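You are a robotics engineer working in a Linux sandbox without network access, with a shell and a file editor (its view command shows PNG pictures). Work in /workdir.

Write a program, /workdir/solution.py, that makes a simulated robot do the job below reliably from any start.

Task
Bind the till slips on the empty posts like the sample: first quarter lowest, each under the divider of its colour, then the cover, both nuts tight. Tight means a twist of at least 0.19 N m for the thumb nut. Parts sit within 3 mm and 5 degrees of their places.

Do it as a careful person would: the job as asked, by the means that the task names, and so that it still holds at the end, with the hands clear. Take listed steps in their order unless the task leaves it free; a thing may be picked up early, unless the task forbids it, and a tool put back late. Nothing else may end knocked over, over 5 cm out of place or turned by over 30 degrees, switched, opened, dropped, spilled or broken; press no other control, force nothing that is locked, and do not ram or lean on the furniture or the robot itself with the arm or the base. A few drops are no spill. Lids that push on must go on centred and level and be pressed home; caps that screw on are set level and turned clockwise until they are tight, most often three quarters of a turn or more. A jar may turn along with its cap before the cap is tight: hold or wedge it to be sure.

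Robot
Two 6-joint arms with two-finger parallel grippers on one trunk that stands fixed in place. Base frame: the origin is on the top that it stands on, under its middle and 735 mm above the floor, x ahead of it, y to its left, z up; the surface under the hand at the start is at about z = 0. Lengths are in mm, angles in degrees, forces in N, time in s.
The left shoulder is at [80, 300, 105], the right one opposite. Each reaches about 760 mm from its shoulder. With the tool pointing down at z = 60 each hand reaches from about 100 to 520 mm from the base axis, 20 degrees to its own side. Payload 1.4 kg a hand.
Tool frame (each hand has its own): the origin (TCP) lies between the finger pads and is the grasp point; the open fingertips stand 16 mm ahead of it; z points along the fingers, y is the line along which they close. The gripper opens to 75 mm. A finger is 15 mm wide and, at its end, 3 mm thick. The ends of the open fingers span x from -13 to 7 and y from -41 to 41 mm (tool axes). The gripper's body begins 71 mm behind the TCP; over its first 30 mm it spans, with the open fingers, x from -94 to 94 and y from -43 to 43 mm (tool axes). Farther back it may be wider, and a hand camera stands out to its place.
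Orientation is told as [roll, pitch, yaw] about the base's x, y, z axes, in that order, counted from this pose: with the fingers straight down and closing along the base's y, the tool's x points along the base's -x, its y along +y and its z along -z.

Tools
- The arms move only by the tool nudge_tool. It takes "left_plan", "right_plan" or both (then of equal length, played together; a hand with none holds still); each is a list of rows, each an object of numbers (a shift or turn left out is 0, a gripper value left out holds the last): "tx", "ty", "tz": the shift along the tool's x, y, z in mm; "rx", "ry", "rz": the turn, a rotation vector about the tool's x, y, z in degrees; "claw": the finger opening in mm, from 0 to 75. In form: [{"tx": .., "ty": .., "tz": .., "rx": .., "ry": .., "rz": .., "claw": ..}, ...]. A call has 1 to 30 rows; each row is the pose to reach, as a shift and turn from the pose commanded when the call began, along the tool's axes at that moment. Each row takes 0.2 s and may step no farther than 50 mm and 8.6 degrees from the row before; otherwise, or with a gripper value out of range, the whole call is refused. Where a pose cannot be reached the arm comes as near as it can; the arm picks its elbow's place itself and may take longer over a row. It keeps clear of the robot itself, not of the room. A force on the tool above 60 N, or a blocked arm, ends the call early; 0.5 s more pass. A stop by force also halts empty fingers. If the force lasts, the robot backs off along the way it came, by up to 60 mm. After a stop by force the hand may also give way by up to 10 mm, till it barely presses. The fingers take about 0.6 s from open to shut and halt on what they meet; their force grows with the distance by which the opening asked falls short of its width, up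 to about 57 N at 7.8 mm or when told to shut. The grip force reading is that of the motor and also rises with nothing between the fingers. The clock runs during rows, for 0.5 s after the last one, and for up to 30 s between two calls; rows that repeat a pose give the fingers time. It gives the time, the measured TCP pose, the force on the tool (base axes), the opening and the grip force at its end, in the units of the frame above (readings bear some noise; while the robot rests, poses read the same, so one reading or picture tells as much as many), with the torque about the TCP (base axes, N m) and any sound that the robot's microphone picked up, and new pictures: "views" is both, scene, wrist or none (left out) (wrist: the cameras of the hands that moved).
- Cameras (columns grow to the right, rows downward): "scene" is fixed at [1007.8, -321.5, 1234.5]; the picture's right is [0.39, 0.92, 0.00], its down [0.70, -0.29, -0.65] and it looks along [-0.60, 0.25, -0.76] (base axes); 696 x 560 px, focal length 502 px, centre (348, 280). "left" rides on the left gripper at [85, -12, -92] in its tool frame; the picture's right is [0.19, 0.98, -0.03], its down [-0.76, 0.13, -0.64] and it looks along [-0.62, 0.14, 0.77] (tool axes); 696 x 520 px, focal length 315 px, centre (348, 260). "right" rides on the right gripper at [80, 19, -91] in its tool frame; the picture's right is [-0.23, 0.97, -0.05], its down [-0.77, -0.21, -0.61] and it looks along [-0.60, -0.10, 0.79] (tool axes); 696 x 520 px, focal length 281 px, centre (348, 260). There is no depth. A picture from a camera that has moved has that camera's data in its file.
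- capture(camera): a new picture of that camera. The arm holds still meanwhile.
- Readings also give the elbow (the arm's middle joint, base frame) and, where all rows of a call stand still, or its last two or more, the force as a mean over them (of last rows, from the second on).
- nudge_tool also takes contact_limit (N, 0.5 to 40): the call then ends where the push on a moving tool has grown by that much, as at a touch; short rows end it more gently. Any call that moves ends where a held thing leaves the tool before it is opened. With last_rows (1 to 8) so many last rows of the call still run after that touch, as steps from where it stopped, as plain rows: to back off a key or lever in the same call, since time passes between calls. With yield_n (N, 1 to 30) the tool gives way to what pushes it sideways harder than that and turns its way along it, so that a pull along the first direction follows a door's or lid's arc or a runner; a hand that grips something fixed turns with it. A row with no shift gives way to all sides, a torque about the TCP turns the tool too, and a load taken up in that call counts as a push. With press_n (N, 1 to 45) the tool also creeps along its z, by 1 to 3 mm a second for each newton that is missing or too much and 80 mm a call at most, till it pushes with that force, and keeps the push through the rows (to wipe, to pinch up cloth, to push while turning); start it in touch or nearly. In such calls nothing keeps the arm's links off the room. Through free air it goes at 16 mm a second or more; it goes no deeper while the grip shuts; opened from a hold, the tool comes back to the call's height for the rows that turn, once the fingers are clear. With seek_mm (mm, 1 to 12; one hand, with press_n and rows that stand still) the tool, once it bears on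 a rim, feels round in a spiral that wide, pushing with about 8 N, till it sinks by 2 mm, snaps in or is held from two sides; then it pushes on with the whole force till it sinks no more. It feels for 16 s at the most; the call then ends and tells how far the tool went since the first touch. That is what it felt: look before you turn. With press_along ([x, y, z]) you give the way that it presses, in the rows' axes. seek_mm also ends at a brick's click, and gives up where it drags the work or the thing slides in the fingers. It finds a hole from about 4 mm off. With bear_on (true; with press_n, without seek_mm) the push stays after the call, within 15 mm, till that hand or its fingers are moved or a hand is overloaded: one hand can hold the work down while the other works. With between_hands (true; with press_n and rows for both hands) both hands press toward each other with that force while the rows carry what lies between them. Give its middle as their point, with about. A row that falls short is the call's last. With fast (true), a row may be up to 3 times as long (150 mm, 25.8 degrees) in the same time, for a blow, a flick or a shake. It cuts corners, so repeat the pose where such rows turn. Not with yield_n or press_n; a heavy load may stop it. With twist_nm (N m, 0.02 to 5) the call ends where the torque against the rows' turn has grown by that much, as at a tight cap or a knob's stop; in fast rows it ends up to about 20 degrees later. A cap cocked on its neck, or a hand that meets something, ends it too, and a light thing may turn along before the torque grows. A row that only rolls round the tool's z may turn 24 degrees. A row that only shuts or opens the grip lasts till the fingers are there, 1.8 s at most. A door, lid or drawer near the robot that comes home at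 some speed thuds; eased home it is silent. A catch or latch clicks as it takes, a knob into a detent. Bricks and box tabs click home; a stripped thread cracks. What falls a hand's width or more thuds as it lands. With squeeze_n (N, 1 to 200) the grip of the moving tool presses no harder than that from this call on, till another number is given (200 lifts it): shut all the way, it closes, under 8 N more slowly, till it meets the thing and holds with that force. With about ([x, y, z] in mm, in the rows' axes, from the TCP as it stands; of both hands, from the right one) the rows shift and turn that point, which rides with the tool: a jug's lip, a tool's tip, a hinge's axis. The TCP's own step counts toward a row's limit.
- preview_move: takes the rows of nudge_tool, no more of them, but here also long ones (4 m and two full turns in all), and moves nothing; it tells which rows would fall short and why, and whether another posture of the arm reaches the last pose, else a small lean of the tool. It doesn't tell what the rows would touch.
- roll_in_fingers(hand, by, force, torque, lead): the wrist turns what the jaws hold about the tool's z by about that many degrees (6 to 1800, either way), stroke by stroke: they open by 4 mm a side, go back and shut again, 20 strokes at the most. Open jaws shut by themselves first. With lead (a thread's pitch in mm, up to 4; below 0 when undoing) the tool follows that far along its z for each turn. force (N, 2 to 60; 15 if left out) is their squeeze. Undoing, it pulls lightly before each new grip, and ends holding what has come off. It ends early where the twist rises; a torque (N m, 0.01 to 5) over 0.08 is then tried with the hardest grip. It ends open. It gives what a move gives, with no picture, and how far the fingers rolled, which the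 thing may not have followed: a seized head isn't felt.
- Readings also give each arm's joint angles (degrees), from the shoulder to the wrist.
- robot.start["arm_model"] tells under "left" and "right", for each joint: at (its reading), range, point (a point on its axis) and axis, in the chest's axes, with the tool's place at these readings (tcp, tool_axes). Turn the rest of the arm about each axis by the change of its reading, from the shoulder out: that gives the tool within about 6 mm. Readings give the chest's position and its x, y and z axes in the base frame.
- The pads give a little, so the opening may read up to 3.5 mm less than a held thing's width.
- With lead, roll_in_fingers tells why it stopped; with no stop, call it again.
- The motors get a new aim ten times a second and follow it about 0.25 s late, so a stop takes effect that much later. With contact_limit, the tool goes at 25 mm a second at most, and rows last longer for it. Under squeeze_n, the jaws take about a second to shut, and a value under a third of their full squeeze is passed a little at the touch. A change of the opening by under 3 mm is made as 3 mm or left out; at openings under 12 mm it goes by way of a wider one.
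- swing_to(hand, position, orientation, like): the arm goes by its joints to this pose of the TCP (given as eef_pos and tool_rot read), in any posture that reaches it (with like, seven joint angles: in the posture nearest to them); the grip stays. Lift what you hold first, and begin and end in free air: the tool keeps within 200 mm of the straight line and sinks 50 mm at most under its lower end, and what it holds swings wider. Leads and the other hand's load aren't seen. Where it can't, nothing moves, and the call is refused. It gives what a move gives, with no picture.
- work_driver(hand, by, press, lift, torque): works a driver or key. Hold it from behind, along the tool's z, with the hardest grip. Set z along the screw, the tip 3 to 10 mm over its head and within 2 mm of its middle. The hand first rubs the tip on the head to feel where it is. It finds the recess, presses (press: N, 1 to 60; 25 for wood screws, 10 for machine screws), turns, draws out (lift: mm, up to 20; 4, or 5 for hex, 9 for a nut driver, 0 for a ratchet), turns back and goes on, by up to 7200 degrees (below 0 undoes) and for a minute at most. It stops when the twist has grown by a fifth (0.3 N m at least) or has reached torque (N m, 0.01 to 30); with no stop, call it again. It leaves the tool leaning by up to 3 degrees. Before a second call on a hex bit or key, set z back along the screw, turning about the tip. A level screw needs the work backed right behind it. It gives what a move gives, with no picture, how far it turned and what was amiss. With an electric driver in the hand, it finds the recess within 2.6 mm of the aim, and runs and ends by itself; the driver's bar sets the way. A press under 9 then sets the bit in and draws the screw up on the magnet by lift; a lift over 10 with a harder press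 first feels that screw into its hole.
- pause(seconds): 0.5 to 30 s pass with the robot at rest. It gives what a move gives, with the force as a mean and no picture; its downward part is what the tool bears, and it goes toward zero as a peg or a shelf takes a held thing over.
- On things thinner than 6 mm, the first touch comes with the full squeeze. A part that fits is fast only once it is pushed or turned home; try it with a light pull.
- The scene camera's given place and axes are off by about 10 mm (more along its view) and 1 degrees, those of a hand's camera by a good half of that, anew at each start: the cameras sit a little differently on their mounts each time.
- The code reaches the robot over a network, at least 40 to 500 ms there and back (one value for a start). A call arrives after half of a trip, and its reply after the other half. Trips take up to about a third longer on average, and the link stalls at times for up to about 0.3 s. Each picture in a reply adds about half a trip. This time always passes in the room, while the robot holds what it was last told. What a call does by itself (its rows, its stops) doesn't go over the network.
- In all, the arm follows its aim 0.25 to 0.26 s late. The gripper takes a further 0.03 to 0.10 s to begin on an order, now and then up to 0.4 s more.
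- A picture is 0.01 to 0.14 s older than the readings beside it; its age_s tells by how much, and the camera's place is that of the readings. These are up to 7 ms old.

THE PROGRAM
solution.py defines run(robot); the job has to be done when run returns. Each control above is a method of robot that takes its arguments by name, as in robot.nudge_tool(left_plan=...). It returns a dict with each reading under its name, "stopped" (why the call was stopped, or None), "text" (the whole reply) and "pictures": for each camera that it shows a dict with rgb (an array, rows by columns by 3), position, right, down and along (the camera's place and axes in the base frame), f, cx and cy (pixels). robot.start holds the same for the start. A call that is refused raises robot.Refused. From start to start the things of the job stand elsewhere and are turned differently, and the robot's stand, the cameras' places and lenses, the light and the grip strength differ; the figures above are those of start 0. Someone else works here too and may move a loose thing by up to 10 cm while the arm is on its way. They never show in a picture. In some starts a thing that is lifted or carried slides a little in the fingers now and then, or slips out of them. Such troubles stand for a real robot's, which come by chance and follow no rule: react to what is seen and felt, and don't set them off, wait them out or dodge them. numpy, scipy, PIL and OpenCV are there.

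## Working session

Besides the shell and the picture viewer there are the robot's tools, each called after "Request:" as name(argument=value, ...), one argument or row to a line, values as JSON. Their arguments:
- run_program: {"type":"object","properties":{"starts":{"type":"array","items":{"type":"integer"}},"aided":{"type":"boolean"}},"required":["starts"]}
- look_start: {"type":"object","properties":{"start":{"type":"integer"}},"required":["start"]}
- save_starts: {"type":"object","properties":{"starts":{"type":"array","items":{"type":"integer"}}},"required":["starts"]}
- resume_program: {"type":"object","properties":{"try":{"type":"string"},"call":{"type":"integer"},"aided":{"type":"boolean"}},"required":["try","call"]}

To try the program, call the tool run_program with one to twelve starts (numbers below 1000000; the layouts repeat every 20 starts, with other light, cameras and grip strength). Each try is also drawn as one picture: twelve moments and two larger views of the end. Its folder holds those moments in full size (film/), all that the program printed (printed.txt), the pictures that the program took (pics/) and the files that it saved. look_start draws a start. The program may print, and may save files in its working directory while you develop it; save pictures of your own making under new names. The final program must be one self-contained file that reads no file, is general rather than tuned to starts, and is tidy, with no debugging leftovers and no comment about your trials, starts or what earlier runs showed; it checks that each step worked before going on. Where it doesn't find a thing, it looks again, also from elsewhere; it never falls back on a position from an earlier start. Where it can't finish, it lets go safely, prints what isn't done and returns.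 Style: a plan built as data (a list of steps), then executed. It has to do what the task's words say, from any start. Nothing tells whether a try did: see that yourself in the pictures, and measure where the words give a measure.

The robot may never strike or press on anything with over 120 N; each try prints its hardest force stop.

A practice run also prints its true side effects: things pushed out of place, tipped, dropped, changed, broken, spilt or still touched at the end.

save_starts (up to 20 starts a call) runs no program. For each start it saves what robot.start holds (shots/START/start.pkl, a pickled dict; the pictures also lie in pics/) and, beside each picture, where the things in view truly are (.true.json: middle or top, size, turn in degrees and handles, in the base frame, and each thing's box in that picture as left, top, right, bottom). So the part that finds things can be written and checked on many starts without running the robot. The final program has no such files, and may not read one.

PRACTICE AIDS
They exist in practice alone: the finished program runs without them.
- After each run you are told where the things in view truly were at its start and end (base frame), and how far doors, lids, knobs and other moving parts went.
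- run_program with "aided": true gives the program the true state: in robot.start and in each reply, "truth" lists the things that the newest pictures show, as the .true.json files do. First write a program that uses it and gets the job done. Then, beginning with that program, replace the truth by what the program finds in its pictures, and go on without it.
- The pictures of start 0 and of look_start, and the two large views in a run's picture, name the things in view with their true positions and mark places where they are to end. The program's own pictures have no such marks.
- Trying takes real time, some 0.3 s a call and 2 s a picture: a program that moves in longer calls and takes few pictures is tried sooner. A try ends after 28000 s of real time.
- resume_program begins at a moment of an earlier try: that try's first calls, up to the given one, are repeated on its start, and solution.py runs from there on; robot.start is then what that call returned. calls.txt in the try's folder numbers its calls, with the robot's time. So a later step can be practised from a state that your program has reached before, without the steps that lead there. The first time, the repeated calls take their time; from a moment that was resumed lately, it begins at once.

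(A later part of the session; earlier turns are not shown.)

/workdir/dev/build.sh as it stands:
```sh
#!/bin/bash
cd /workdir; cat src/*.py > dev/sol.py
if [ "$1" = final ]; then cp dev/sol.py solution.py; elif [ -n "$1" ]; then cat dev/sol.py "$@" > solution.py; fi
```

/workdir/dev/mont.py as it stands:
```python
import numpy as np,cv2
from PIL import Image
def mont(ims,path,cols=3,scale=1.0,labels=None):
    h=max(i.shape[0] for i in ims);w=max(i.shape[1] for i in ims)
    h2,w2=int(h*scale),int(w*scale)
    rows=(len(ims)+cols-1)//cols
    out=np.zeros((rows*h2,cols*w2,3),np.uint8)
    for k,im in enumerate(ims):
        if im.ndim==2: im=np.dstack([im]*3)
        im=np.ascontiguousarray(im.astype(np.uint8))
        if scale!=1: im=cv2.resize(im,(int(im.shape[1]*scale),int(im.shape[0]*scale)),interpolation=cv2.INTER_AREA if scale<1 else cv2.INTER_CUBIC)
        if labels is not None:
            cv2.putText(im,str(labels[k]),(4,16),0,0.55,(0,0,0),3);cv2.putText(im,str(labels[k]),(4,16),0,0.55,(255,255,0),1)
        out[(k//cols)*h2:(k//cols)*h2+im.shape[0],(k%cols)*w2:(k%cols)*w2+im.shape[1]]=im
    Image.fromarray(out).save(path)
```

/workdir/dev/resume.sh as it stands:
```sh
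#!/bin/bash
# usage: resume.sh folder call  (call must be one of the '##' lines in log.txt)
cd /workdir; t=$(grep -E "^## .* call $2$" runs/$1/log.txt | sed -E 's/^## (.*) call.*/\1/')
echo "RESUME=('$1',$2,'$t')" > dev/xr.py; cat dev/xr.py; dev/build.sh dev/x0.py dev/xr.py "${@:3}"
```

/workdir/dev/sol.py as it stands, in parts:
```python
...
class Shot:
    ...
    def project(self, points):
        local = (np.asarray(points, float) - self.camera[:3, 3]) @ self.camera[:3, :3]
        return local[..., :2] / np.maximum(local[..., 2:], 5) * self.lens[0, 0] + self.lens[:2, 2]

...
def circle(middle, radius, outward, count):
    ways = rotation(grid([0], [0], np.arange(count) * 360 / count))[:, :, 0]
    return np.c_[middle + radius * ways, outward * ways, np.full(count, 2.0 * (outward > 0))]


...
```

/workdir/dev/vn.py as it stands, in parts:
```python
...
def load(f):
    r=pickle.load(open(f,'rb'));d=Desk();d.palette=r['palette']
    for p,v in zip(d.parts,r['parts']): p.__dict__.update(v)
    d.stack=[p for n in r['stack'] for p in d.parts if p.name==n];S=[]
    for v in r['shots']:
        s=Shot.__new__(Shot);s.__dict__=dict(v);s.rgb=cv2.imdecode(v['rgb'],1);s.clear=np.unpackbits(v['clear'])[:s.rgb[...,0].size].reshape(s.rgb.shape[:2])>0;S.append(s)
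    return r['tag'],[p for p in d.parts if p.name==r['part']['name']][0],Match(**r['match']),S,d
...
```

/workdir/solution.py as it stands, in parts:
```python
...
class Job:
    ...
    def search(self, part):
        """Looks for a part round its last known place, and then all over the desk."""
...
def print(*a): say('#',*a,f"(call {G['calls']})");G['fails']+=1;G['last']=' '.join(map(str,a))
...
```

```bash
cd /workdir && cat > dev/lg.sh <<'EOF'
#!/bin/bash
# lg.sh glob [context-before] [max lines]
for f in /workdir/runs/$1/log.txt; do echo "== $f"; grep -B${2:-3} -E "^# |Traceback|Error|^    !" $f | cut -c1-${4:-170} | head -${3:-40}; done
EOF
chmod +x dev/lg.sh; dev/lg.sh "024*" 3 30
```

```text
== /workdir/runs/024_start100/log.txt
    seat short 0.7 at [-0.4  0.1 -4.7] F [0.3, -0.3, 0.4]
 61 confirm cover [0.5 0.2 0.1 0.0 0.0 0.3] sh 0.88 1.00 n 38 dt 0.05 
 62 gap first nut [ 0.1 -0.4  3.8 -0.0  0.0 -0.0] sh 0.88 0.08 n 28 dt 0.16 NO
# set the first nut on its post: the first nut does not sit on the file (call 348)
    leg first nut left off 0 lean 0 roll 0 last True cost 0.5 at [353.1 214.6  68.6] call 348
 63 confirm first nut [-0.5 -0.5  1.8 -0.0  0.0 -0.0] sh 0.88 0.08 n 28 dt 0.18 NO
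# set the first nut on its post: the first nut is nowhere to be seen (call 392)
    leg first nut left off 0 lean 0 roll 0 last True cost 0.5 at [353.1 214.6  68.6] call 392
 64 confirm first nut [-0.7 -0.6  2.0 -0.0  0.0 -0.0] sh 0.88 0.17 n 28 dt 0.16 NO
# set the first nut on its post: the first nut is nowhere to be seen (call 437)
    leg first nut left off 0 lean 0 roll 0 last True cost 0.5 at [353.1 214.6  68.6] call 437
 65 confirm first nut [-0.7 -0.6  2.0 -0.0  0.0 -0.0] sh 0.94 0.08 n 28 dt 0.16 NO
# set the first nut on its post: the first nut is nowhere to be seen (call 482)
    leg first nut left off 0 lean 0 roll 0 last True cost 0.5 at [353.1 214.6  68.6] call 482
 66 confirm first nut [-0.4 -1.0  2.1 -0.0  0.0 -0.0] sh 0.94 0.25 n 28 dt 0.17 NO
# set the first nut on its post: the first nut is nowhere to be seen (call 527)
## take the hands clear call 527
# not done: set the first nut on its post; tighten the first nut; set the second nut on its post; tighten the second nut (call 528)
== /workdir/runs/024_start101/log.txt
    stroke 2440 11 True [-0.03, 0.04, -0.02] [0.5, -0.6, -0.2] [0.9 0.2 8.8] 19.9
 64 confirm cover [-3.8 -0.0 -1.2  0.0 -0.0 -4.6] sh 0.09 0.17 n 82 dt 0.22 NO
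 65 found cover [ -6.3  -8.7  -0.5  -0.9  -0.6 -13.6] sh 0.50 0.89 n 211 dt 0.19 
# tighten the first nut: the file has moved (call 489)
--
    stroke 231 174 False [0.22, -0.14, 0.29] [-1.7, -1.0, 12.9] [-16.0   5.7   7.1] 19.9
    settle [-4.1 -1.7  1.5  0.5 -1.0 -0.1] False
    settle [-0.3 -1.2 -0.1  0.1 -0.1  0.1] False
# tighten the first nut: the fingers did not close on the first nut (call 517)
--
    stroke 523 174 False [0.24, 0.02, 0.34] [1.7, 1.9, 14.2] [-2.2  9.7  7.5] 19.9
    settle [-1.1 -3.0 -0.7  0.6 -0.3 -0.0] False
    settle [ 0.7 -2.0 -0.0  0.5  0.0 -0.1] False
# tighten the first nut: the fingers did not close on the first nut (call 565)
--
    settle [-0.7 -0.3  1.8 -0.2 -0.1 -0.0] False
    down short 0.3 at [-0.3  0.0 -0.3] F [0.9, 0.3, 0.3]
 77 held second nut [ 0.4 -0.6 -0.0 -0.3 -0.3 -0.0] sh 0.71 0.50 n 16 dt 0.40 NO
# set the second nut on its post: the second nut is not seen in the hand (call 613)
--
    settle [-0.2  0.2  0.5  0.1 -0.1 -0.1] False
    down short 0.6 at [-0.5 -0.8 -0.6] F [0.0, 0.9, 0.8]
 79 held second nut [ 1.4 -0.8 -0.1 -0.8  0.2 -0.0] sh 0.57 0.50 n 16 dt 0.14 NO
# set the second nut on its post: the second nut is not seen in the hand (call 628)
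--
    settle [-0.1  0.6  0.1  0.1  0.0 -0.0] False
    down short -0.7 at [-0.3 -0.3  0.7] F [0.2, 0.3, -0.1]
 81 held second nut [ 0.2 -0.7 -0.1 -0.4  0.0 -0.0] sh 0.86 0.50 n 16 dt 0.52 NO
# set the second nut on its post: the second nut is not seen in the hand (call 642)
--
== /workdir/runs/024_start102/log.txt
    settle [-1.1  0.2 -1.3 -0.2 -0.1  0.2] False
    down short 0.8 at [ 1.7 -0.1  1.9] F [3.0, -2.4, 2.1]
 19 held green divider [-2.8  0.2 -1.0 -0.4  0.0  0.0] sh 1.00 1.00 n 55 dt 0.17 
    ! left 291.6 call 138 24 [-13.0   1.6 -59.1   0.1   0.3  -0.1] [ 21.8 -39.8 136.3  76.7  77.6 -67.3] 58.5 left hand out of reach, approached as far as the arm can: ro
    ! left 292.6 call 139 5 [-17.0   2.1 -76.8  -0.0   0.3  -0.0] [ 21.8 -40.1 136.8  76.3  77.6 -67.4] 58.5 left hand out of reach, approached as far as the arm can: row
    ! left 294.2 call 140 4 [-17.7   2.2 -79.7  -0.0   0.3  -0.0] [ 21.8 -40.1 136.8  76.3  77.6 -67.4] 58.5 left hand out of reach, approached as far as the arm can: row
    put short 78.6 at [-17.6  -0.4 -76.6] F [0.0, -0.7, 1.2]
    ! left 295.2 call 141 1 [-18.4   3.4 -79.0  -0.6   0.1   0.1] [ 22.0 -40.4 137.0  75.7  77.7 -67.1] 69.5 
    ! left 296.7 call 142 4 [-18.6   1.0 -77.9  -0.5   0.1   0.1] [ 22.4 -39.0 127.5  83.8  77.7 -66.8] 69.5 
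    leg green divider left off 0 lean 0 roll 0 last True cost 0.4 at [158.8 245.6  -0.5] call 142
    ! left 297.6 call 143 30 [ -14.8    0.5  -48.0  -23.2    1.2 -178.5] [ 22.2 -37.3 122.3  87.3  77.5 -67.0] 69.5 left hand out of reach, approached as far as the arm c
    ! left 298.7 call 144 2 [  -3.0   -3.8  -52.8  -23.4    1.1 -178.4] [ 26.9 -38.2 133.2  76.3  78.1 -62.3] 69.5 
    ! left 299.5 call 145 1 [  -3.1   -3.1  -51.7  -23.4    0.8 -178.4] [ 26.9 -38.2 133.5  76.3  78.0 -62.3] 69.5 
    ! left 300.6 call 146 2 [  -3.1   -3.1  -51.7  -23.4    0.8 -178.4] [ 26.9 -38.2 133.5  76.3  78.0 -62.3] 69.5 
 20 confirm green divider [0.7 1.0 1.8 3.0 0.6 0.8] sh 1.00 1.00 n 55 dt 0.10 
    ! left 301.9 call 147 3 [  -2.7   -6.7  -51.2  -24.0   -8.6 -178.1] [ 25.5 -35.4 137.5  72.2  76.5 -63.4] 69.5 
    ! left 304.6 call 148 10 [ -0.9  -5.9 -50.8  24.2   9.0 178.1] [ 26.1 -35.1 137.5  72.0  76.4 -62.7] 69.5 
    settle [ -0.9  -5.9 -50.8  24.2   9.0 178.1] False
    ! left 306.3 call 149 28 [ -9.4  10.0 -45.1  16.6  10.1 153.4] [ 23.5 -35.9 139.6  71.0  78.6 -39.8] 69.5 left hand out of reach, approached as far as the arm can: ro
    ! left 308.9 call 150 10 [ -9.8   9.2 -44.6  16.7  10.0 153.3] [ 23.1 -35.8 139.6  70.8  78.5 -40.2] 69.5 
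    settle [ -9.8   9.2 -44.6  16.7  10.0 153.3] False
    ! left 309.8 call 151 24 [ -9.8   9.2 -44.6  16.7  10.0 153.3] [ 23.1 -35.8 139.6  70.8  78.5 -40.2] 69.5 left hand out of reach, approached as far as the arm can: ro
    ! left 312.4 call 152 10 [-10.3   9.2 -44.6  16.6  10.1 153.4] [ 23.0 -35.7 139.6  70.9  78.5 -40.3] 69.5 
    settle [-10.3   9.2 -44.6  16.6  10.1 153.4] False
    ! left 313.3 call 153 24 [-10.3   9.2 -44.6  16.6  10.1 153.4] [ 23.0 -35.7 139.6  70.9  78.5 -40.3] 69.5 left hand out of reach, approached as far as the arm can: ro
    ! left 314.2 call 154 4 [-10.6   7.6 -62.6  16.6  10.0 153.4] [ 23.0 -35.7 139.6  70.9  78.5 -40.3] 69.5 left hand out of reach, approached as far as the arm can: row
    ! left 316.0 call 155 5 [ -9.9   7.4 -66.6  16.7  10.0 153.3] [ 23.3 -35.8 139.6  70.8  78.5 -40.0] 69.5 left hand out of reach, approached as far as the arm can: row
    down short 62.4 at [-11.9   7.7 -59.7] F [0.7, 1.0, 0.5]
# bind the green divider: the fingers do not get down beside the green divider (call 155)
    leg green divider left off 0 lean 0 roll 0 last True cost 0.4 at [159.8 244.9   1.2] call 155
== /workdir/runs/024_start103/log.txt
    seat short 0.2 at [-0.1  0.2 -1.2] F [0.1, 0.1, 0.6]
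 37 confirm blue divider [ 0.2 -0.1 -0.7  0.0  0.0  0.2] sh 1.00 0.80 n 44 dt 0.08 
## bind the pink bundle call 211
# bind the pink bundle: no hand can get at the pink bundle (call 211)
# bind the pink bundle: no hand can get at the pink bundle (call 211)
# bind the pink bundle: no hand can get at the pink bundle (call 211)
# bind the pink bundle: no hand can get at the pink bundle (call 211)
# bind the pink bundle: no hand can get at the pink bundle (call 211)
## take the hands clear call 211
# not done: bind the pink bundle; bind the pink divider; bind the cover; set the first nut on its post; tighten the first nut; set the second nut on its post; tighten the
```

```bash
cd /workdir && grep -m1 "out of reach" runs/024_start102/log.txt; grep -A48 "## tighten the first" runs/024_start101/log.txt | grep -v settle | cut -c1-150; python3 dev/vn.py 024_start100 62 024_start101 77 79 65
```

```text
    ! left 291.6 call 138 24 [-13.0   1.6 -59.1   0.1   0.3  -0.1] [ 21.8 -39.8 136.3  76.7  77.6 -67.3] 58.5 left hand out of reach, approached as far as the arm can: row 22 (row 22: the arm would meet the robot's body; short by 11.0 mm and 0.0 degrees)
## tighten the first nut call 325
 62 confirm cover [ 0.3 -0.3 -0.2  0.0  0.0  0.0] sh 0.89 0.84 n 81 dt 0.24 
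 63 gap first nut [0.2 0.4 5.2 0.0 0.0 0.0] sh 0.75 0.71 n 56 dt 0.39 
    stroke 176 176 False [-0.06, -0.01, 0.06] [2.2, -0.3, 13.3] [ 0.6 -1.0  7.5] 19.9
    stroke 353 176 False [0.16, 0.24, 0.06] [2.8, -0.4, 13.5] [ 0.9 -1.3  7.5] 19.9
    stroke 529 176 False [0.04, -0.04, 0.0] [2.0, -0.3, 12.9] [-0.2 -0.6  7.3] 19.9
    stroke 705 176 False [0.06, 0.18, 0.07] [1.8, 0.1, 14.8] [-0.6 -0.8  7.5] 19.9
    stroke 882 177 False [0.02, 0.18, 0.06] [3.0, -0.4, 14.7] [-0.4 -0.1  7.2] 20.3
    stroke 1058 176 False [0.1, -0.05, 0.07] [1.4, -1.3, 15.9] [-0.8 -0.3  7.3] 20.3
    stroke 1234 176 False [0.14, 0.17, 0.1] [1.8, -1.3, 14.2] [-0.4 -0.1  7.8] 20.3
    stroke 1410 176 False [0.04, 0.06, 0.01] [1.3, -1.3, 13.8] [-1.2 -1.1  8.4] 19.9
    stroke 1586 176 False [-0.2, 0.1, 0.12] [0.0, 2.8, 12.3] [-0.9 -1.6  7.5] 19.9
    stroke 1675 89 False [0.28, -0.03, 0.06] [-1.8, -0.3, 12.2] [-0.6  0.5  8.3] 19.9
    stroke 1764 89 False [0.11, 0.19, 0.07] [2.2, -1.1, 15.4] [-0.4  0.9  8.4] 19.9
    stroke 1853 89 False [-0.2, -0.13, 0.02] [-4.7, 2.0, 12.3] [-0.7  0.4  9.0] 19.9
    stroke 1942 89 False [-0.02, 0.13, 0.03] [0.1, -0.2, 14.3] [-0.8  0.5  7.8] 19.9
    stroke 2032 89 False [0.05, -0.12, 0.11] [-2.2, 0.0, 11.9] [-0.5  0.7  8.0] 19.9
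    stroke 2121 89 False [-0.06, 0.08, 0.04] [-0.6, 1.5, 14.1] [-0.3  0.4  8.6] 19.9
    stroke 2210 89 False [-0.04, 0.03, 0.06] [-2.0, 0.9, 13.5] [0.9 0.4 9.1] 19.9
    stroke 2299 88 False [-0.22, 0.13, 0.21] [1.7, 1.7, 13.5] [0.7 0.3 8.8] 19.9
    stroke 2386 87 False [0.04, 0.0, 0.24] [-1.5, 0.8, 12.7] [-0.7  0.4  8.3] 19.9
    stroke 2429 44 True [-0.01, 0.05, 0.04] [1.6, 0.1, -0.9] [ 1.6 -0.2  9.8] 19.9
    stroke 2440 11 True [-0.03, 0.04, -0.02] [0.5, -0.6, -0.2] [0.9 0.2 8.8] 19.9
 64 confirm cover [-3.8 -0.0 -1.2  0.0 -0.0 -4.6] sh 0.09 0.17 n 82 dt 0.22 NO
 65 found cover [ -6.3  -8.7  -0.5  -0.9  -0.6 -13.6] sh 0.50 0.89 n 211 dt 0.19 
# tighten the first nut: the file has moved (call 489)
 66 confirm cover [ 0.8 -0.6  0.2  0.0  0.0  0.3] sh 0.83 0.88 n 88 dt 0.23 
 67 gap first nut [0.1 0.3 0.5 0.0 0.0 0.0] sh 0.59 0.75 n 56 dt 0.37 
```

View /workdir/v/a.png

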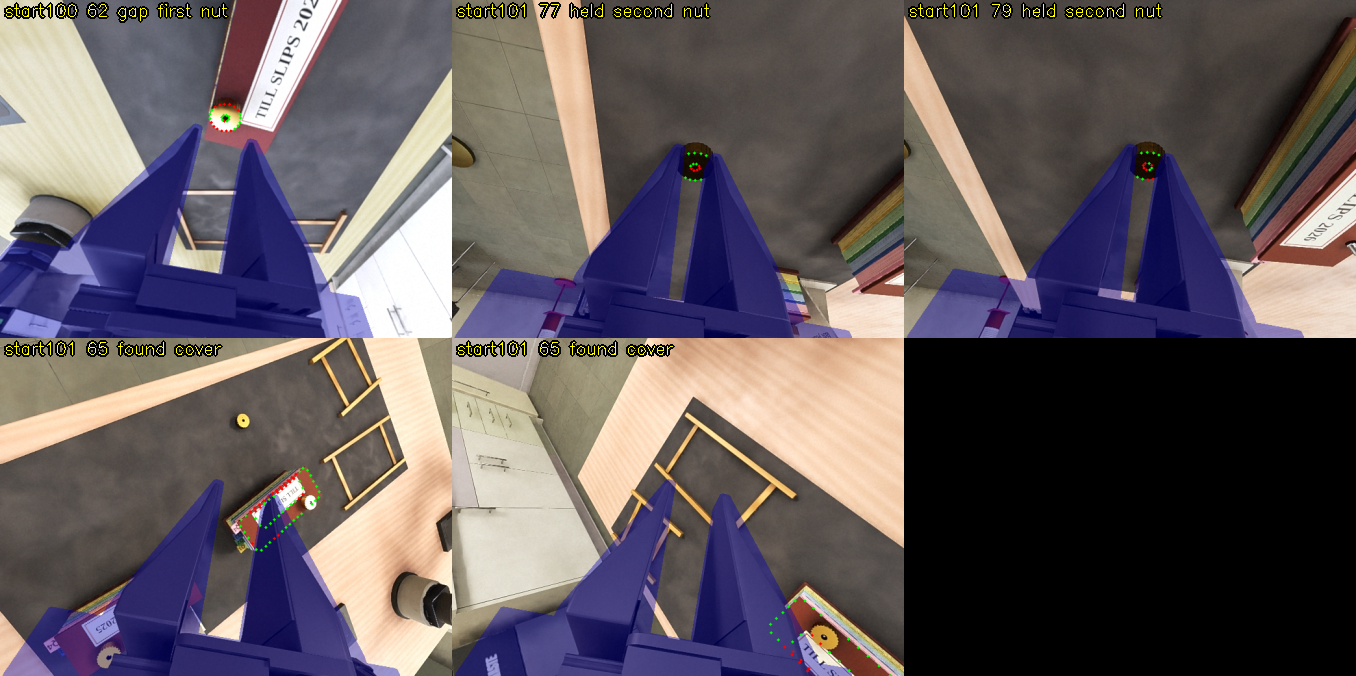

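```bash
cd /workdir && cat > dev/nuts.py <<'EOF'
from vn import *
import re
def nut_notes(pat,tags=('held','gap','confirm')):
    for run in sorted(glob.glob(f'/workdir/runs/{pat}')):
        for l in open(run+'/log.txt'):
            m=re.match(r'\s*(\d+) (\w+) (first|second) nut',l)
            if m and m[2] in tags: yield run,int(m[1]),m[2]
def crop(s,frame,pts=None,half=40,zoom=2.5):
    c=s.project(frame[:3,3]);M=np.array([[zoom,0,(half-c[0])*zoom],[0,zoom,(half-c[1])*zoom]]);n=int(2*half*zoom)
    im=cv2.warpAffine(s.rgb,M,(n,n),flags=cv2.INTER_CUBIC);im=np.uint8(255*(im/255)**.6)
    if pts is not None:
        for x in s.project(pts)@M[:,:2].T+M[:,2]: cv2.circle(im,tuple(map(int,np.round(x))),1,(0,255,255),-1)
    return im
if __name__=='__main__':
    ims=[];L=[]
    for run,n,tag in nut_notes(sys.argv[1]):
        t,p,m,S,d=load(f'{run}/n{n:03d}.pkl')
        for s in S: ims.append(crop(s,m.pose));L.append(f'{run[-3:]} {n} {t}')
    mont(ims[:35],'/workdir/v/a.png',7,1,L)
EOF
cd dev && python3 nuts.py "024*"
```

```text
(no output)
```

View /workdir/v/a.png

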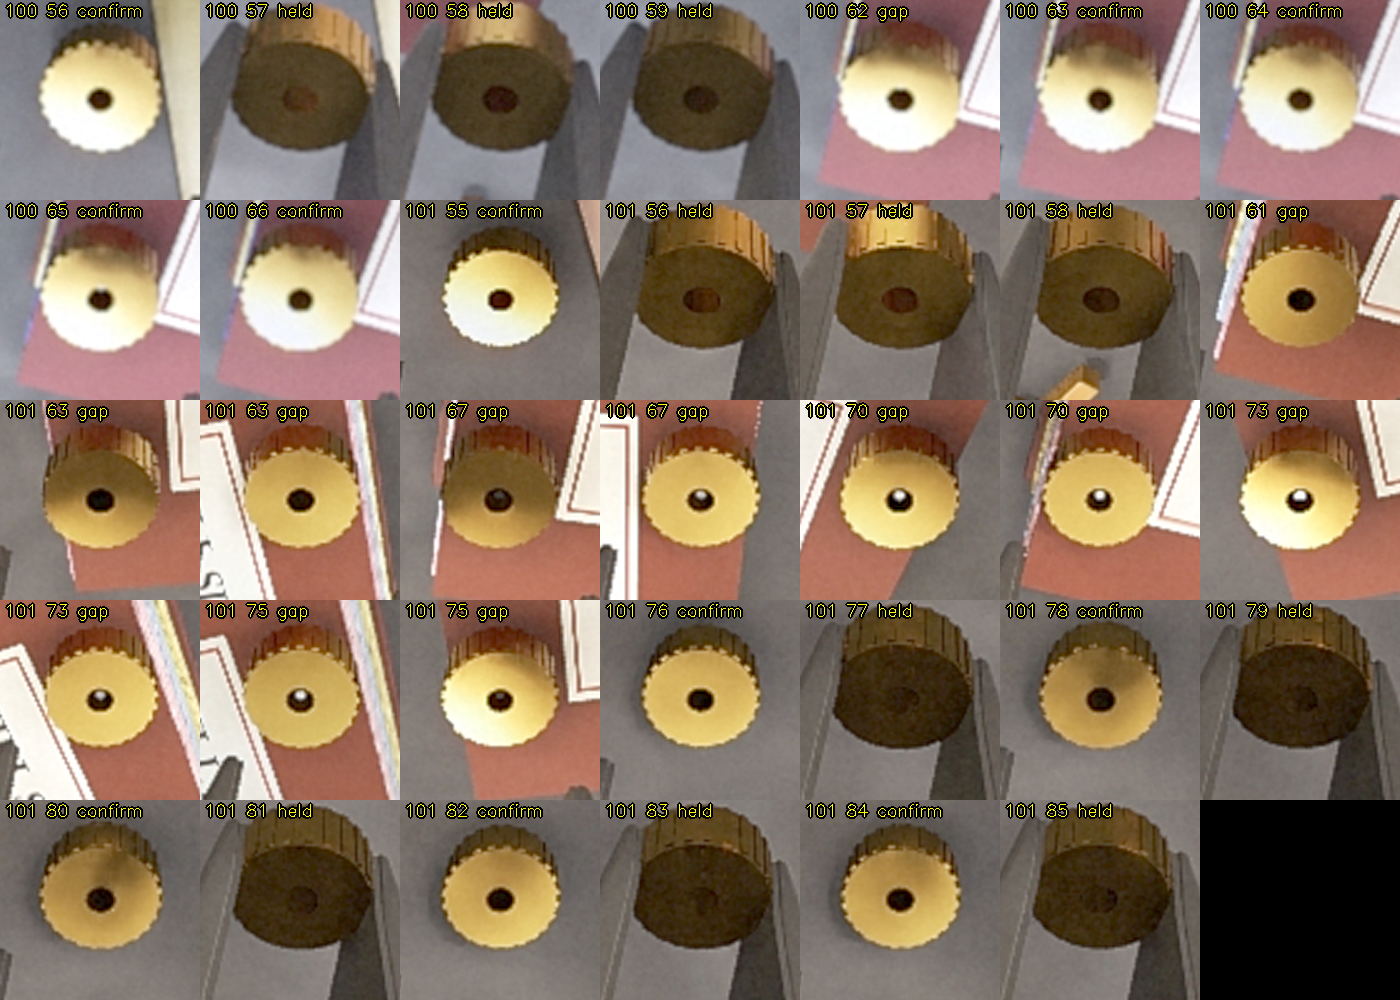

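```bash
cd /workdir && ls -l --time-style=full-iso solution.py runs/023_start0/{D.pkl,film.png} runs/024_start10?/{solution.py,survey.pkl,truth.pkl,film.png} | awk '{print $7,$9}'; du -sh runs/024*; grep -h peck runs/024*/log.txt | awk '{printf "%s ",$3}'; echo; grep -hE "held" runs/024*/log.txt | grep -v nut | awk '{print}' | sort -t'[' -k2 | python3 -c "
import sys,re,numpy as np
V=np.array([[float(x) for x in re.search(r'\[(.*?)\]',l)[1].split()] for l in sys.stdin]);print(len(V),np.abs(V).max(0),V.std(0).round(1))"; python3 - <<'EOF'
import pickle
T=pickle.load(open('/workdir/runs/024_start101/truth.pkl','rb'))
print(T[0][0]);last={}
import numpy as np
for c in sorted(T):
    for x in T[c]:
        if x['name']=='thumb nut' and x['centre'][2]>40 and 325<c<480: print(c,x['centre'],x['yaw'])
EOF
```

```text
15:59:41.313823275 runs/023_start0/D.pkl
00:00:00.000000000 runs/023_start0/film.png
00:00:00.000000000 runs/024_start100/film.png
16:02:43.106482719 runs/024_start100/solution.py
16:04:54.678112591 runs/024_start100/survey.pkl
16:27:15.106161582 runs/024_start100/truth.pkl
00:00:00.000000000 runs/024_start101/film.png
16:02:44.891782923 runs/024_start101/solution.py
16:04:49.590112405 runs/024_start101/survey.pkl
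16:50:00.134211473 runs/024_start101/truth.pkl
00:00:00.000000000 runs/024_start102/film.png
16:02:46.931629771 runs/024_start102/solution.py
16:04:52.370112506 runs/024_start102/survey.pkl
16:09:51.630569387 runs/024_start102/truth.pkl
00:00:00.000000000 runs/024_start103/film.png
16:02:43.670744075 runs/024_start103/solution.py
16:04:54.466112583 runs/024_start103/survey.pkl
16:12:18.190047461 runs/024_start103/truth.pkl
16:01:19.253062157 solution.py
158M	runs/024_start100
158M	runs/024_start101
66M	runs/024_start102
86M	runs/024_start103
0.5 3.1 2.7 6.4 6.2 6.4 6.1 3.0 3.0 6.2 6.3 3.7 1.5 6.4 6.4 6.3 2.8 6.3 4.4 5.9 5.8 5.8 3.9 1.6 1.8 5.1 2.1 2.8 6.3 1.6 -0.4 0.2 1.5 3.0 2.1 1.7 1.0 2.9 1.5 2.1 2.3 1.2 2.2 1.9 2.3 
83 [2.8 3.1 2.5 1.3 0.7 0.7] [0.6 0.8 0.6 0.3 0.2 0.2]
{'name': 'file back', 'centre': [342.0, 279.0, 27.0], 'size': [150.0, 62.0, 64.0], 'yaw': 115.0, 'tilt': 0, 'foot_top_z': [-5.0, 59.0]}
326 [344.0, 238.0, 60.0] 72.0
327 [344.0, 238.0, 60.0] 72.0
328 [344.0, 238.0, 60.0] 72.0
329 [344.0, 238.0, 60.0] 72.0
330 [344.0, 238.0, 60.0] 72.0
331 [344.0, 238.0, 60.0] 72.0
332 [344.0, 238.0, 60.0] 72.0
333 [344.0, 238.0, 60.0] 72.0
334 [346.0, 238.0, 60.0] 73.0
335 [346.0, 238.0, 60.0] 73.0
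336 [345.0, 238.0, 60.0] -103.0
337 [345.0, 238.0, 60.0] -103.0
338 [345.0, 238.0, 60.0] -103.0
339 [345.0, 238.0, 60.0] -103.0
340 [345.0, 238.0, 60.0] -103.0
341 [346.0, 238.0, 60.0] -103.0
342 [346.0, 238.0, 60.0] -103.0
343 [346.0, 238.0, 59.0] 80.0
344 [346.0, 238.0, 59.0] 80.0
345 [346.0, 238.0, 59.0] 80.0
346 [346.0, 238.0, 59.0] 80.0
347 [346.0, 238.0, 59.0] 80.0
348 [345.0, 238.0, 59.0] 79.0
349 [345.0, 238.0, 59.0] 79.0
350 [344.0, 238.0, 59.0] -97.0
351 [344.0, 238.0, 59.0] -98.0
352 [344.0, 238.0, 59.0] -98.0
353 [344.0, 238.0, 59.0] -98.0
354 [344.0, 238.0, 59.0] -98.0
355 [345.0, 238.0, 59.0] -98.0
356 [345.0, 238.0, 59.0] -98.0
357 [344.0, 238.0, 58.0] 85.0
358 [344.0, 238.0, 59.0] 85.0
359 [344.0, 238.0, 59.0] 85.0
360 [344.0, 238.0, 59.0] 85.0
361 [344.0, 238.0, 59.0] 85.0
362 [345.0, 238.0, 59.0] 85.0
363 [345.0, 238.0, 58.0] 85.0
364 [344.0, 238.0, 58.0] -92.0
365 [344.0, 238.0, 58.0] -92.0
366 [344.0, 238.0, 58.0] -92.0
367 [344.0, 238.0, 58.0] -92.0
368 [344.0, 238.0, 58.0] -92.0
369 [344.0, 238.0, 58.0] -93.0
370 [344.0, 238.0, 58.0] -92.0
371 [344.0, 238.0, 58.0] 91.0
372 [344.0, 238.0, 58.0] 91.0
373 [344.0, 238.0, 58.0] 91.0
374 [344.0, 238.0, 58.0] 91.0
375 [344.0, 238.0, 58.0] 91.0
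376 [345.0, 238.0, 58.0] 92.0
377 [345.0, 238.0, 58.0] 92.0
378 [344.0, 238.0, 57.0] -84.0
379 [343.0, 237.0, 58.0] -84.0
380 [343.0, 237.0, 57.0] -84.0
381 [343.0, 237.0, 57.0] -84.0
382 [343.0, 237.0, 57.0] -84.0
383 [344.0, 237.0, 57.0] -84.0
384 [344.0, 237.0, 57.0] -84.0
385 [344.0, 237.0, 57.0] 101.0
386 [343.0, 237.0, 57.0] 101.0
387 [344.0, 237.0, 57.0] 101.0
388 [344.0, 237.0, 57.0] 101.0
389 [344.0, 237.0, 57.0] 101.0
390 [344.0, 237.0, 57.0] 101.0
391 [344.0, 237.0, 57.0] 101.0
392 [344.0, 237.0, 57.0] -74.0
393 [344.0, 237.0, 57.0] -74.0
394 [344.0, 237.0, 57.0] -74.0
395 [344.0, 237.0, 57.0] -74.0
396 [344.0, 237.0, 57.0] -74.0
397 [344.0, 238.0, 57.0] -74.0
398 [344.0, 237.0, 57.0] -74.0
399 [344.0, 238.0, 56.0] -163.0
400 [344.0, 238.0, 57.0] -163.0
401 [344.0, 238.0, 57.0] -163.0
402 [344.0, 238.0, 57.0] -163.0
403 [344.0, 238.0, 57.0] -163.0
404 [344.0, 238.0, 57.0] -163.0
405 [344.0, 238.0, 56.0] -163.0
406 [344.0, 238.0, 56.0] 107.0
407 [344.0, 238.0, 56.0] 107.0
408 [344.0, 238.0, 56.0] 107.0
409 [344.0, 238.0, 56.0] 107.0
410 [344.0, 238.0, 56.0] 107.0
411 [344.0, 238.0, 56.0] 107.0
412 [344.0, 238.0, 56.0] 107.0
413 [344.0, 238.0, 56.0] 17.0
414 [344.0, 238.0, 56.0] 17.0
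415 [344.0, 238.0, 56.0] 17.0
416 [344.0, 238.0, 56.0] 17.0
417 [344.0, 238.0, 56.0] 17.0
418 [345.0, 238.0, 56.0] 17.0
419 [345.0, 238.0, 56.0] 17.0
420 [345.0, 238.0, 56.0] -73.0
421 [345.0, 238.0, 56.0] -73.0
422 [345.0, 238.0, 56.0] -73.0
423 [345.0, 238.0, 56.0] -73.0
424 [345.0, 238.0, 56.0] -73.0
425 [344.0, 238.0, 56.0] -73.0
426 [344.0, 238.0, 56.0] -73.0
427 [344.0, 238.0, 56.0] -163.0
428 [344.0, 238.0, 56.0] -163.0
429 [344.0, 238.0, 56.0] -163.0
430 [344.0, 238.0, 56.0] -163.0
431 [344.0, 238.0, 56.0] -163.0
432 [345.0, 238.0, 56.0] -163.0
433 [345.0, 238.0, 56.0] -162.0
434 [345.0, 238.0, 55.0] 108.0
435 [345.0, 238.0, 56.0] 108.0
436 [345.0, 238.0, 56.0] 108.0
437 [345.0, 238.0, 56.0] 108.0
438 [345.0, 238.0, 56.0] 108.0
439 [346.0, 238.0, 56.0] 108.0
440 [346.0, 238.0, 55.0] 108.0
441 [346.0, 238.0, 55.0] 19.0
442 [346.0, 238.0, 55.0] 18.0
443 [346.0, 238.0, 55.0] 18.0
444 [346.0, 238.0, 55.0] 18.0
445 [346.0, 238.0, 55.0] 18.0
446 [346.0, 238.0, 55.0] 18.0
447 [346.0, 238.0, 55.0] 18.0
448 [345.0, 238.0, 55.0] -70.0
449 [345.0, 238.0, 55.0] -71.0
450 [345.0, 238.0, 55.0] -71.0
451 [345.0, 238.0, 55.0] -71.0
452 [345.0, 238.0, 55.0] -71.0
453 [345.0, 238.0, 55.0] -71.0
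454 [345.0, 238.0, 55.0] -71.0
455 [345.0, 238.0, 55.0] -158.0
456 [345.0, 238.0, 55.0] -159.0
457 [345.0, 238.0, 55.0] -160.0
458 [345.0, 238.0, 55.0] -160.0
459 [345.0, 238.0, 55.0] -160.0
460 [345.0, 238.0, 55.0] -160.0
461 [345.0, 238.0, 55.0] -160.0
462 [347.0, 238.0, 55.0] 157.0
463 [347.0, 238.0, 55.0] 157.0
464 [347.0, 238.0, 55.0] 157.0
465 [347.0, 238.0, 55.0] 157.0
466 [347.0, 238.0, 55.0] 157.0
467 [347.0, 238.0, 55.0] 157.0
468 [345.0, 238.0, 55.0] 156.0
469 [345.0, 238.0, 55.0] 156.0
470 [346.0, 238.0, 55.0] 153.0
471 [346.0, 238.0, 55.0] 153.0
472 [346.0, 238.0, 55.0] 153.0
473 [346.0, 238.0, 55.0] 153.0
474 [346.0, 238.0, 55.0] 153.0
475 [346.0, 238.0, 55.0] 153.0
476 [346.0, 238.0, 55.0] 153.0
477 [346.0, 238.0, 55.0] 153.0
478 [346.0, 238.0, 55.0] 153.0
479 [346.0, 238.0, 55.0] 153.0
```

```bash
cd /workdir && cat > dev/tr.py <<'EOF'
import pickle,sys,glob,numpy as np
run=sorted(glob.glob(f'/workdir/runs/*{sys.argv[1]}'))[-1];T=pickle.load(open(run+'/truth.pkl','rb'));last=[];tol=float(sys.argv[3]) if len(sys.argv)>3 else 1.5
for c in sorted(T):
    for x in T[c]:
        if sys.argv[2] in x['name']:
            v=np.r_[x['centre'],x['yaw']*('nut' not in x['name']),x['tilt']]
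            if all(np.abs(v-l).max()>tol for l in last[-1-('nut' in x['name'])*3:]): print(c,v.astype(int).tolist(),end='; ');last.append(v)
EOF
python3 dev/tr.py 024_start101 "file back"; echo; grep -E "peck|seat|## " runs/024_start100/log.txt | cut -c1-120 | head -42
```

```text
0 [342, 279, 27, 115, 0]; 177 [344, 280, 27, 115, 0]; 456 [345, 280, 27, 113, 0]; 462 [356, 279, 27, 103, 0]; 468 [354, 279, 27, 102, 0]; 500 [356, 279, 27, 102, 0]; 502 [383, 261, 27, 65, 0]; 508 [380, 261, 27, 63, 0]; 510 [305, 213, 28, -96, 3]; 511 [310, 212, 28, -98, 2]; 512 [310, 212, 27, -98, 0]; 513 [299, 194, 27, -98, 0]; 515 [298, 192, 27, -98, 0]; 518 [295, 191, 27, -97, 0]; 544 [332, 275, 27, 96, 0]; 547 [332, 273, 27, 95, 0]; 551 [312, 181, 27, -65, 0]; 552 [313, 181, 27, -67, 0]; 556 [315, 181, 27, -68, 0]; 558 [308, 287, 27, 122, 0]; 561 [295, 279, 27, 110, 0]; 566 [292, 279, 27, 109, 0]; 592 [301, 276, 27, 102, 0]; 
## bind the yellow bundle call 50
    peck short 0.5 at [1.2 1.2 6.4] [ 0.3  1.3 -3.5] F [0.5, -0.2, 0.2]
    seat short -0.4 at [-0.4  0.5 -0.6] F [-0.1, 0.0, 0.7]
## bind the yellow divider call 73
    peck short 3.1 at [-0.4  0.1  3.9] [ 0.5  0.9 -4.9] F [5.4, -1.4, 1.7]
    seat short 3.2 at [ 0.1 -0.1 -4.2] F [1.9, 0.2, 3.5]
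## bind the green bundle call 96
    peck short 2.7 at [-1.1  0.4  4.2] [ 0.7  0.6 -4.7] F [4.0, -0.5, 0.6]
    seat short 2.0 at [-0.6  0.4 -3.1] F [0.6, 0.0, 1.0]
## bind the green divider call 123
    peck short 6.4 at [ 1.4 -1.7  0.8] [ 1.8 -2.1 -5.9] F [2.6, -0.1, 4.2]
    peck short 6.2 at [ 0.9 -0.9  1.0] [ 2.0 -0.4 -5.1] F [0.7, 0.9, 3.2]
    peck short 6.4 at [-0.1 -1.6  0.6] [ 0.6 -1.8 -5.6] F [1.5, 0.6, 4.1]
    peck short 6.1 at [0.9 0.6 1.0] [ 1.7  0.7 -4.8] F [2.8, 0.1, 5.7]
    peck short 3.0 at [-1.5  0.4  3.9] [-0.5  0.0 -5.6] F [0.7, -0.4, 0.8]
    seat short 2.1 at [ 1.6 -1.7 -2.9] F [1.3, 0.4, 0.9]
## bind the blue bundle call 161
    peck short 3.0 at [-0.9 -0.0  4.0] [-0.5  1.1 -5.6] F [-0.2, -0.1, 0.6]
    seat short 1.1 at [-1.1 -0.1 -2.1] F [0.3, 0.2, 0.2]
## bind the blue divider call 183
    peck short 6.2 at [ 1.3 -0.8  0.8] [ 1.3 -0.6 -5.4] F [0.2, -0.4, 2.6]
    peck short 6.3 at [ 0.7 -1.0  0.7] [ 0.4 -1.9 -5.8] F [0.7, -1.0, 3.8]
    peck short 3.7 at [-0.1 -0.5  3.3] [-0.4 -2.1 -6.0] F [1.0, 0.7, 0.9]
    seat short 2.9 at [ 0.7 -0.1 -3.9] F [0.2, -0.3, 2.0]
## bind the pink bundle call 212
    peck short 1.5 at [ 0.1 -0.9  5.5] [ 1.3 -0.5 -4.9] F [0.4, 0.2, 0.9]
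    seat short 1.8 at [-0.2 -0.9 -2.8] F [0.0, -0.1, 0.5]
## bind the pink divider call 235
    peck short 6.4 at [ 1.5 -1.5  0.6] [ 1.7  0.0 -5.4] F [3.1, 0.3, 4.7]
    peck short 6.4 at [ 1.0 -1.7  0.7] [ 1.1 -1.4 -5.1] F [1.9, 0.8, 4.6]
    peck short 6.3 at [-0.3 -2.3  0.7] [ 0.3 -1.1 -6.1] F [0.8, 0.4, 2.9]
    peck short 2.8 at [-1.1  0.3  4.2] [-0.9 -0.3 -5.2] F [0.7, -0.2, 1.1]
    seat short 3.3 at [-0.1 -1.4 -4.3] F [0.2, -0.6, 0.9]
## bind the cover call 268
    peck short 6.3 at [ 1.7 -1.4  0.8] [ 1.8 -1.5 -6.1] F [2.4, -0.7, 4.3]
    peck short 4.4 at [-0.9 -0.5  2.6] [-0.1 -0.7 -5.3] F [3.5, 0.7, 2.1]
    seat short 2.6 at [-0.1 -0.8 -3.6] F [-0.3, 0.2, 0.0]
## set the first nut on its post call 312
    peck short 5.9 at [-1.1  1.8  0.1] [-1.4  0.9 -5.4] F [1.6, -0.5, 4.5]
    peck short 5.8 at [-0.4  0.7  0.2] [-0.7  1.0 -5.6] F [1.6, -0.8, 3.1]
    peck short 5.8 at [0.1 1.2 0.2] [-0.2  0.6 -5.5] F [-2.1, 1.0, 2.6]
    peck short 3.9 at [ 0.4 -0.8  2.1] [-0.3 -0.9 -5.6] F [-0.5, 0.1, 0.3]
```

```bash
cd /workdir && ls -l --time-style=full-iso runs/006_start1*/{solution.py,survey.pkl} | awk '{print substr($7,1,8)}' | paste - - | tr '\n' ';'; echo; ls -ltr --time-style=full-iso runs/024_start101/state*.pkl runs/024_start101/n064.pkl | awk '{print substr($7,1,8),substr($9,19)}' | tr '\n' ';'; echo; for c in 50 75 100 150 200 250 300 325 480; do sed -n ${c}p runs/024_start101/calls.txt; done | tr '\n' ';'; cat dev/t11.py; free -m
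```

```text
12:35:54	12:37:00;12:34:40	12:35:40;12:34:41	12:35:45;12:35:18	12:36:23;12:35:26	12:36:29;12:36:04	12:37:01;12:35:17	12:36:18;12:35:16	12:36:18;12:34:43	12:35:49;12:34:38	12:35:41;12:35:53	12:36:52;12:35:55	12:36:59;
16:04:49 state50.pkl;16:05:55 state74.pkl;16:07:12 state98.pkl;16:08:39 state136.pkl;16:10:44 state181.pkl;16:11:35 state205.pkl;16:12:41 state227.pkl;16:13:35 state252.pkl;16:14:51 state275.pkl;16:16:02 state302.pkl;16:16:52 state325.pkl;16:39:00 n064.pkl;16:48:09 state599.pkl;16:49:48 state672.pkl;
50 100.3 s nudge_tool;75 173.4 s nudge_tool;100 221.0 s nudge_tool;150 319.8 s nudge_tool;200 414.2 s nudge_tool;250 502.4 s nudge_tool;300 586.5 s nudge_tool;325 624.1 s nudge_tool;480 1028.9 s nudge_tool;import sys,pickle,time,os,traceback;sys.path.insert(0,'/workdir/dev')
os.environ['OMP_NUM_THREADS']='1';os.environ['OPENBLAS_NUM_THREADS']='1'
from sol import *
from mont import mont
cv2.setNumThreads(1)
np.set_printoptions(precision=1,suppress=True,linewidth=200)
def tname(p): return {'bundle':p.colour+' slip bundle','divider':p.name,'cover':'file cover','back':'file back','sample':'finished slip file','nut':'thumb nut'}[p.kind]
def one(n):
    shots,e,truth=pickle.load(open(f'/workdir/dev/cal/{n}.pkl','rb'));d=Desk();t=time.time();msg=''
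    try: d.identify(shots)
    except Exception as x: msg=repr(x) if isinstance(x,Trouble) else traceback.format_exc()[-300:]
    t=time.time()-t
    step=2.;V=[s.top_view(shift(z=8),DESK[0],step,(DESK[1]-DESK[0])/step) for s in shots]
    I=np.array([v[0] for v in V]);Q=np.array([v[1] for v in V]);im=np.take_along_axis(I,Q.argmax(0)[None,...,None],0)[0].copy()
    rows=[];res={}
    for p in d.parts:
        if p.pose is None: continue
        m=d.refit(p,shots);res[p.name]=fit.last
        for x,f,s in zip(apply(p.pose,p.outline()[:,:3]*p.scale),m.found,m.seen): cv2.circle(im,tuple(map(int,((x[:2]-DESK[0])/step)[::-1])),1,(0,0,255) if not s else (0,255,0) if f>s/2 else (255,0,0),-1)
        c=apply(p.pose,[p.box.mean(0)])[0]
        u=min([u for u in truth if u['name']==tname(p)],key=lambda u:norm(c-u['centre']))
        rows.append((p,c,np.array(u['centre']),0 if p.kind=='nut' else (yaw_of(p.pose)-u['yaw']+180)%360-180,tilt_of(p.pose)-min(u['tilt'],180-u['tilt']),m))
    if len(rows)<5: return f'{n} {msg}',im[:,40:680]
    k=[i for i,r in enumerate(rows) if r[0].kind not in('back','sample')]
    A=np.array([np.r_[r[1][:2],1] for r in rows]);D=np.array([r[2]-r[1] for r in rows]);k2=[i for i in k if norm(D[i]-np.median(D[k],0))<9];D-=A@np.linalg.lstsq(A[k2],D[k2],rcond=None)[0];y=np.median([r[3] for r in rows])
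    out=f"{n} t={t:.0f} scale {d.cover.scale:.3f} true {np.mean([u['size'][0] for u in truth if 'bundle' in u['name']])/148:.3f} minshare {min(r[5].share() for r in rows):.2f} "+msg
    for i,r in enumerate(rows):
        if (i in k and norm(D[i])>1.6) or norm(D[i,:2])>(9 if r[0].kind=='sample' else 1.6) or (abs(r[3]-y)>1.2 and r[0].kind!='nut') or abs(r[4])>2.5 or r[5].share()<(.5 if r[0].kind=='sample' else .65): out+=f"\n    {r[0].name} {D[i]} yaw {r[3]-y:.1f} tilt {r[4]:.1f} share {r[5].share():.2f}"
    if not msg: d.change=d.level()
    d.ground=getattr(d,'ground',None);pickle.dump((d,res),open(f'/workdir/dev/cal/desk{n}.pkl','wb'))
    return out,im[:,40:680]
if __name__=='__main__':
    from multiprocessing import Pool
    ns=list(map(int,sys.argv[1:])) or list(range(100,120));R=Pool(2).map(one,ns)
    for o,_ in R: print(o)
    mont([r[1] for r in R],'/workdir/v/a.png',3,1,ns)
               total        used        free      shared  buff/cache   available
Mem:            3984         368        3509          13         332        3616
Swap:              0           0           0
```

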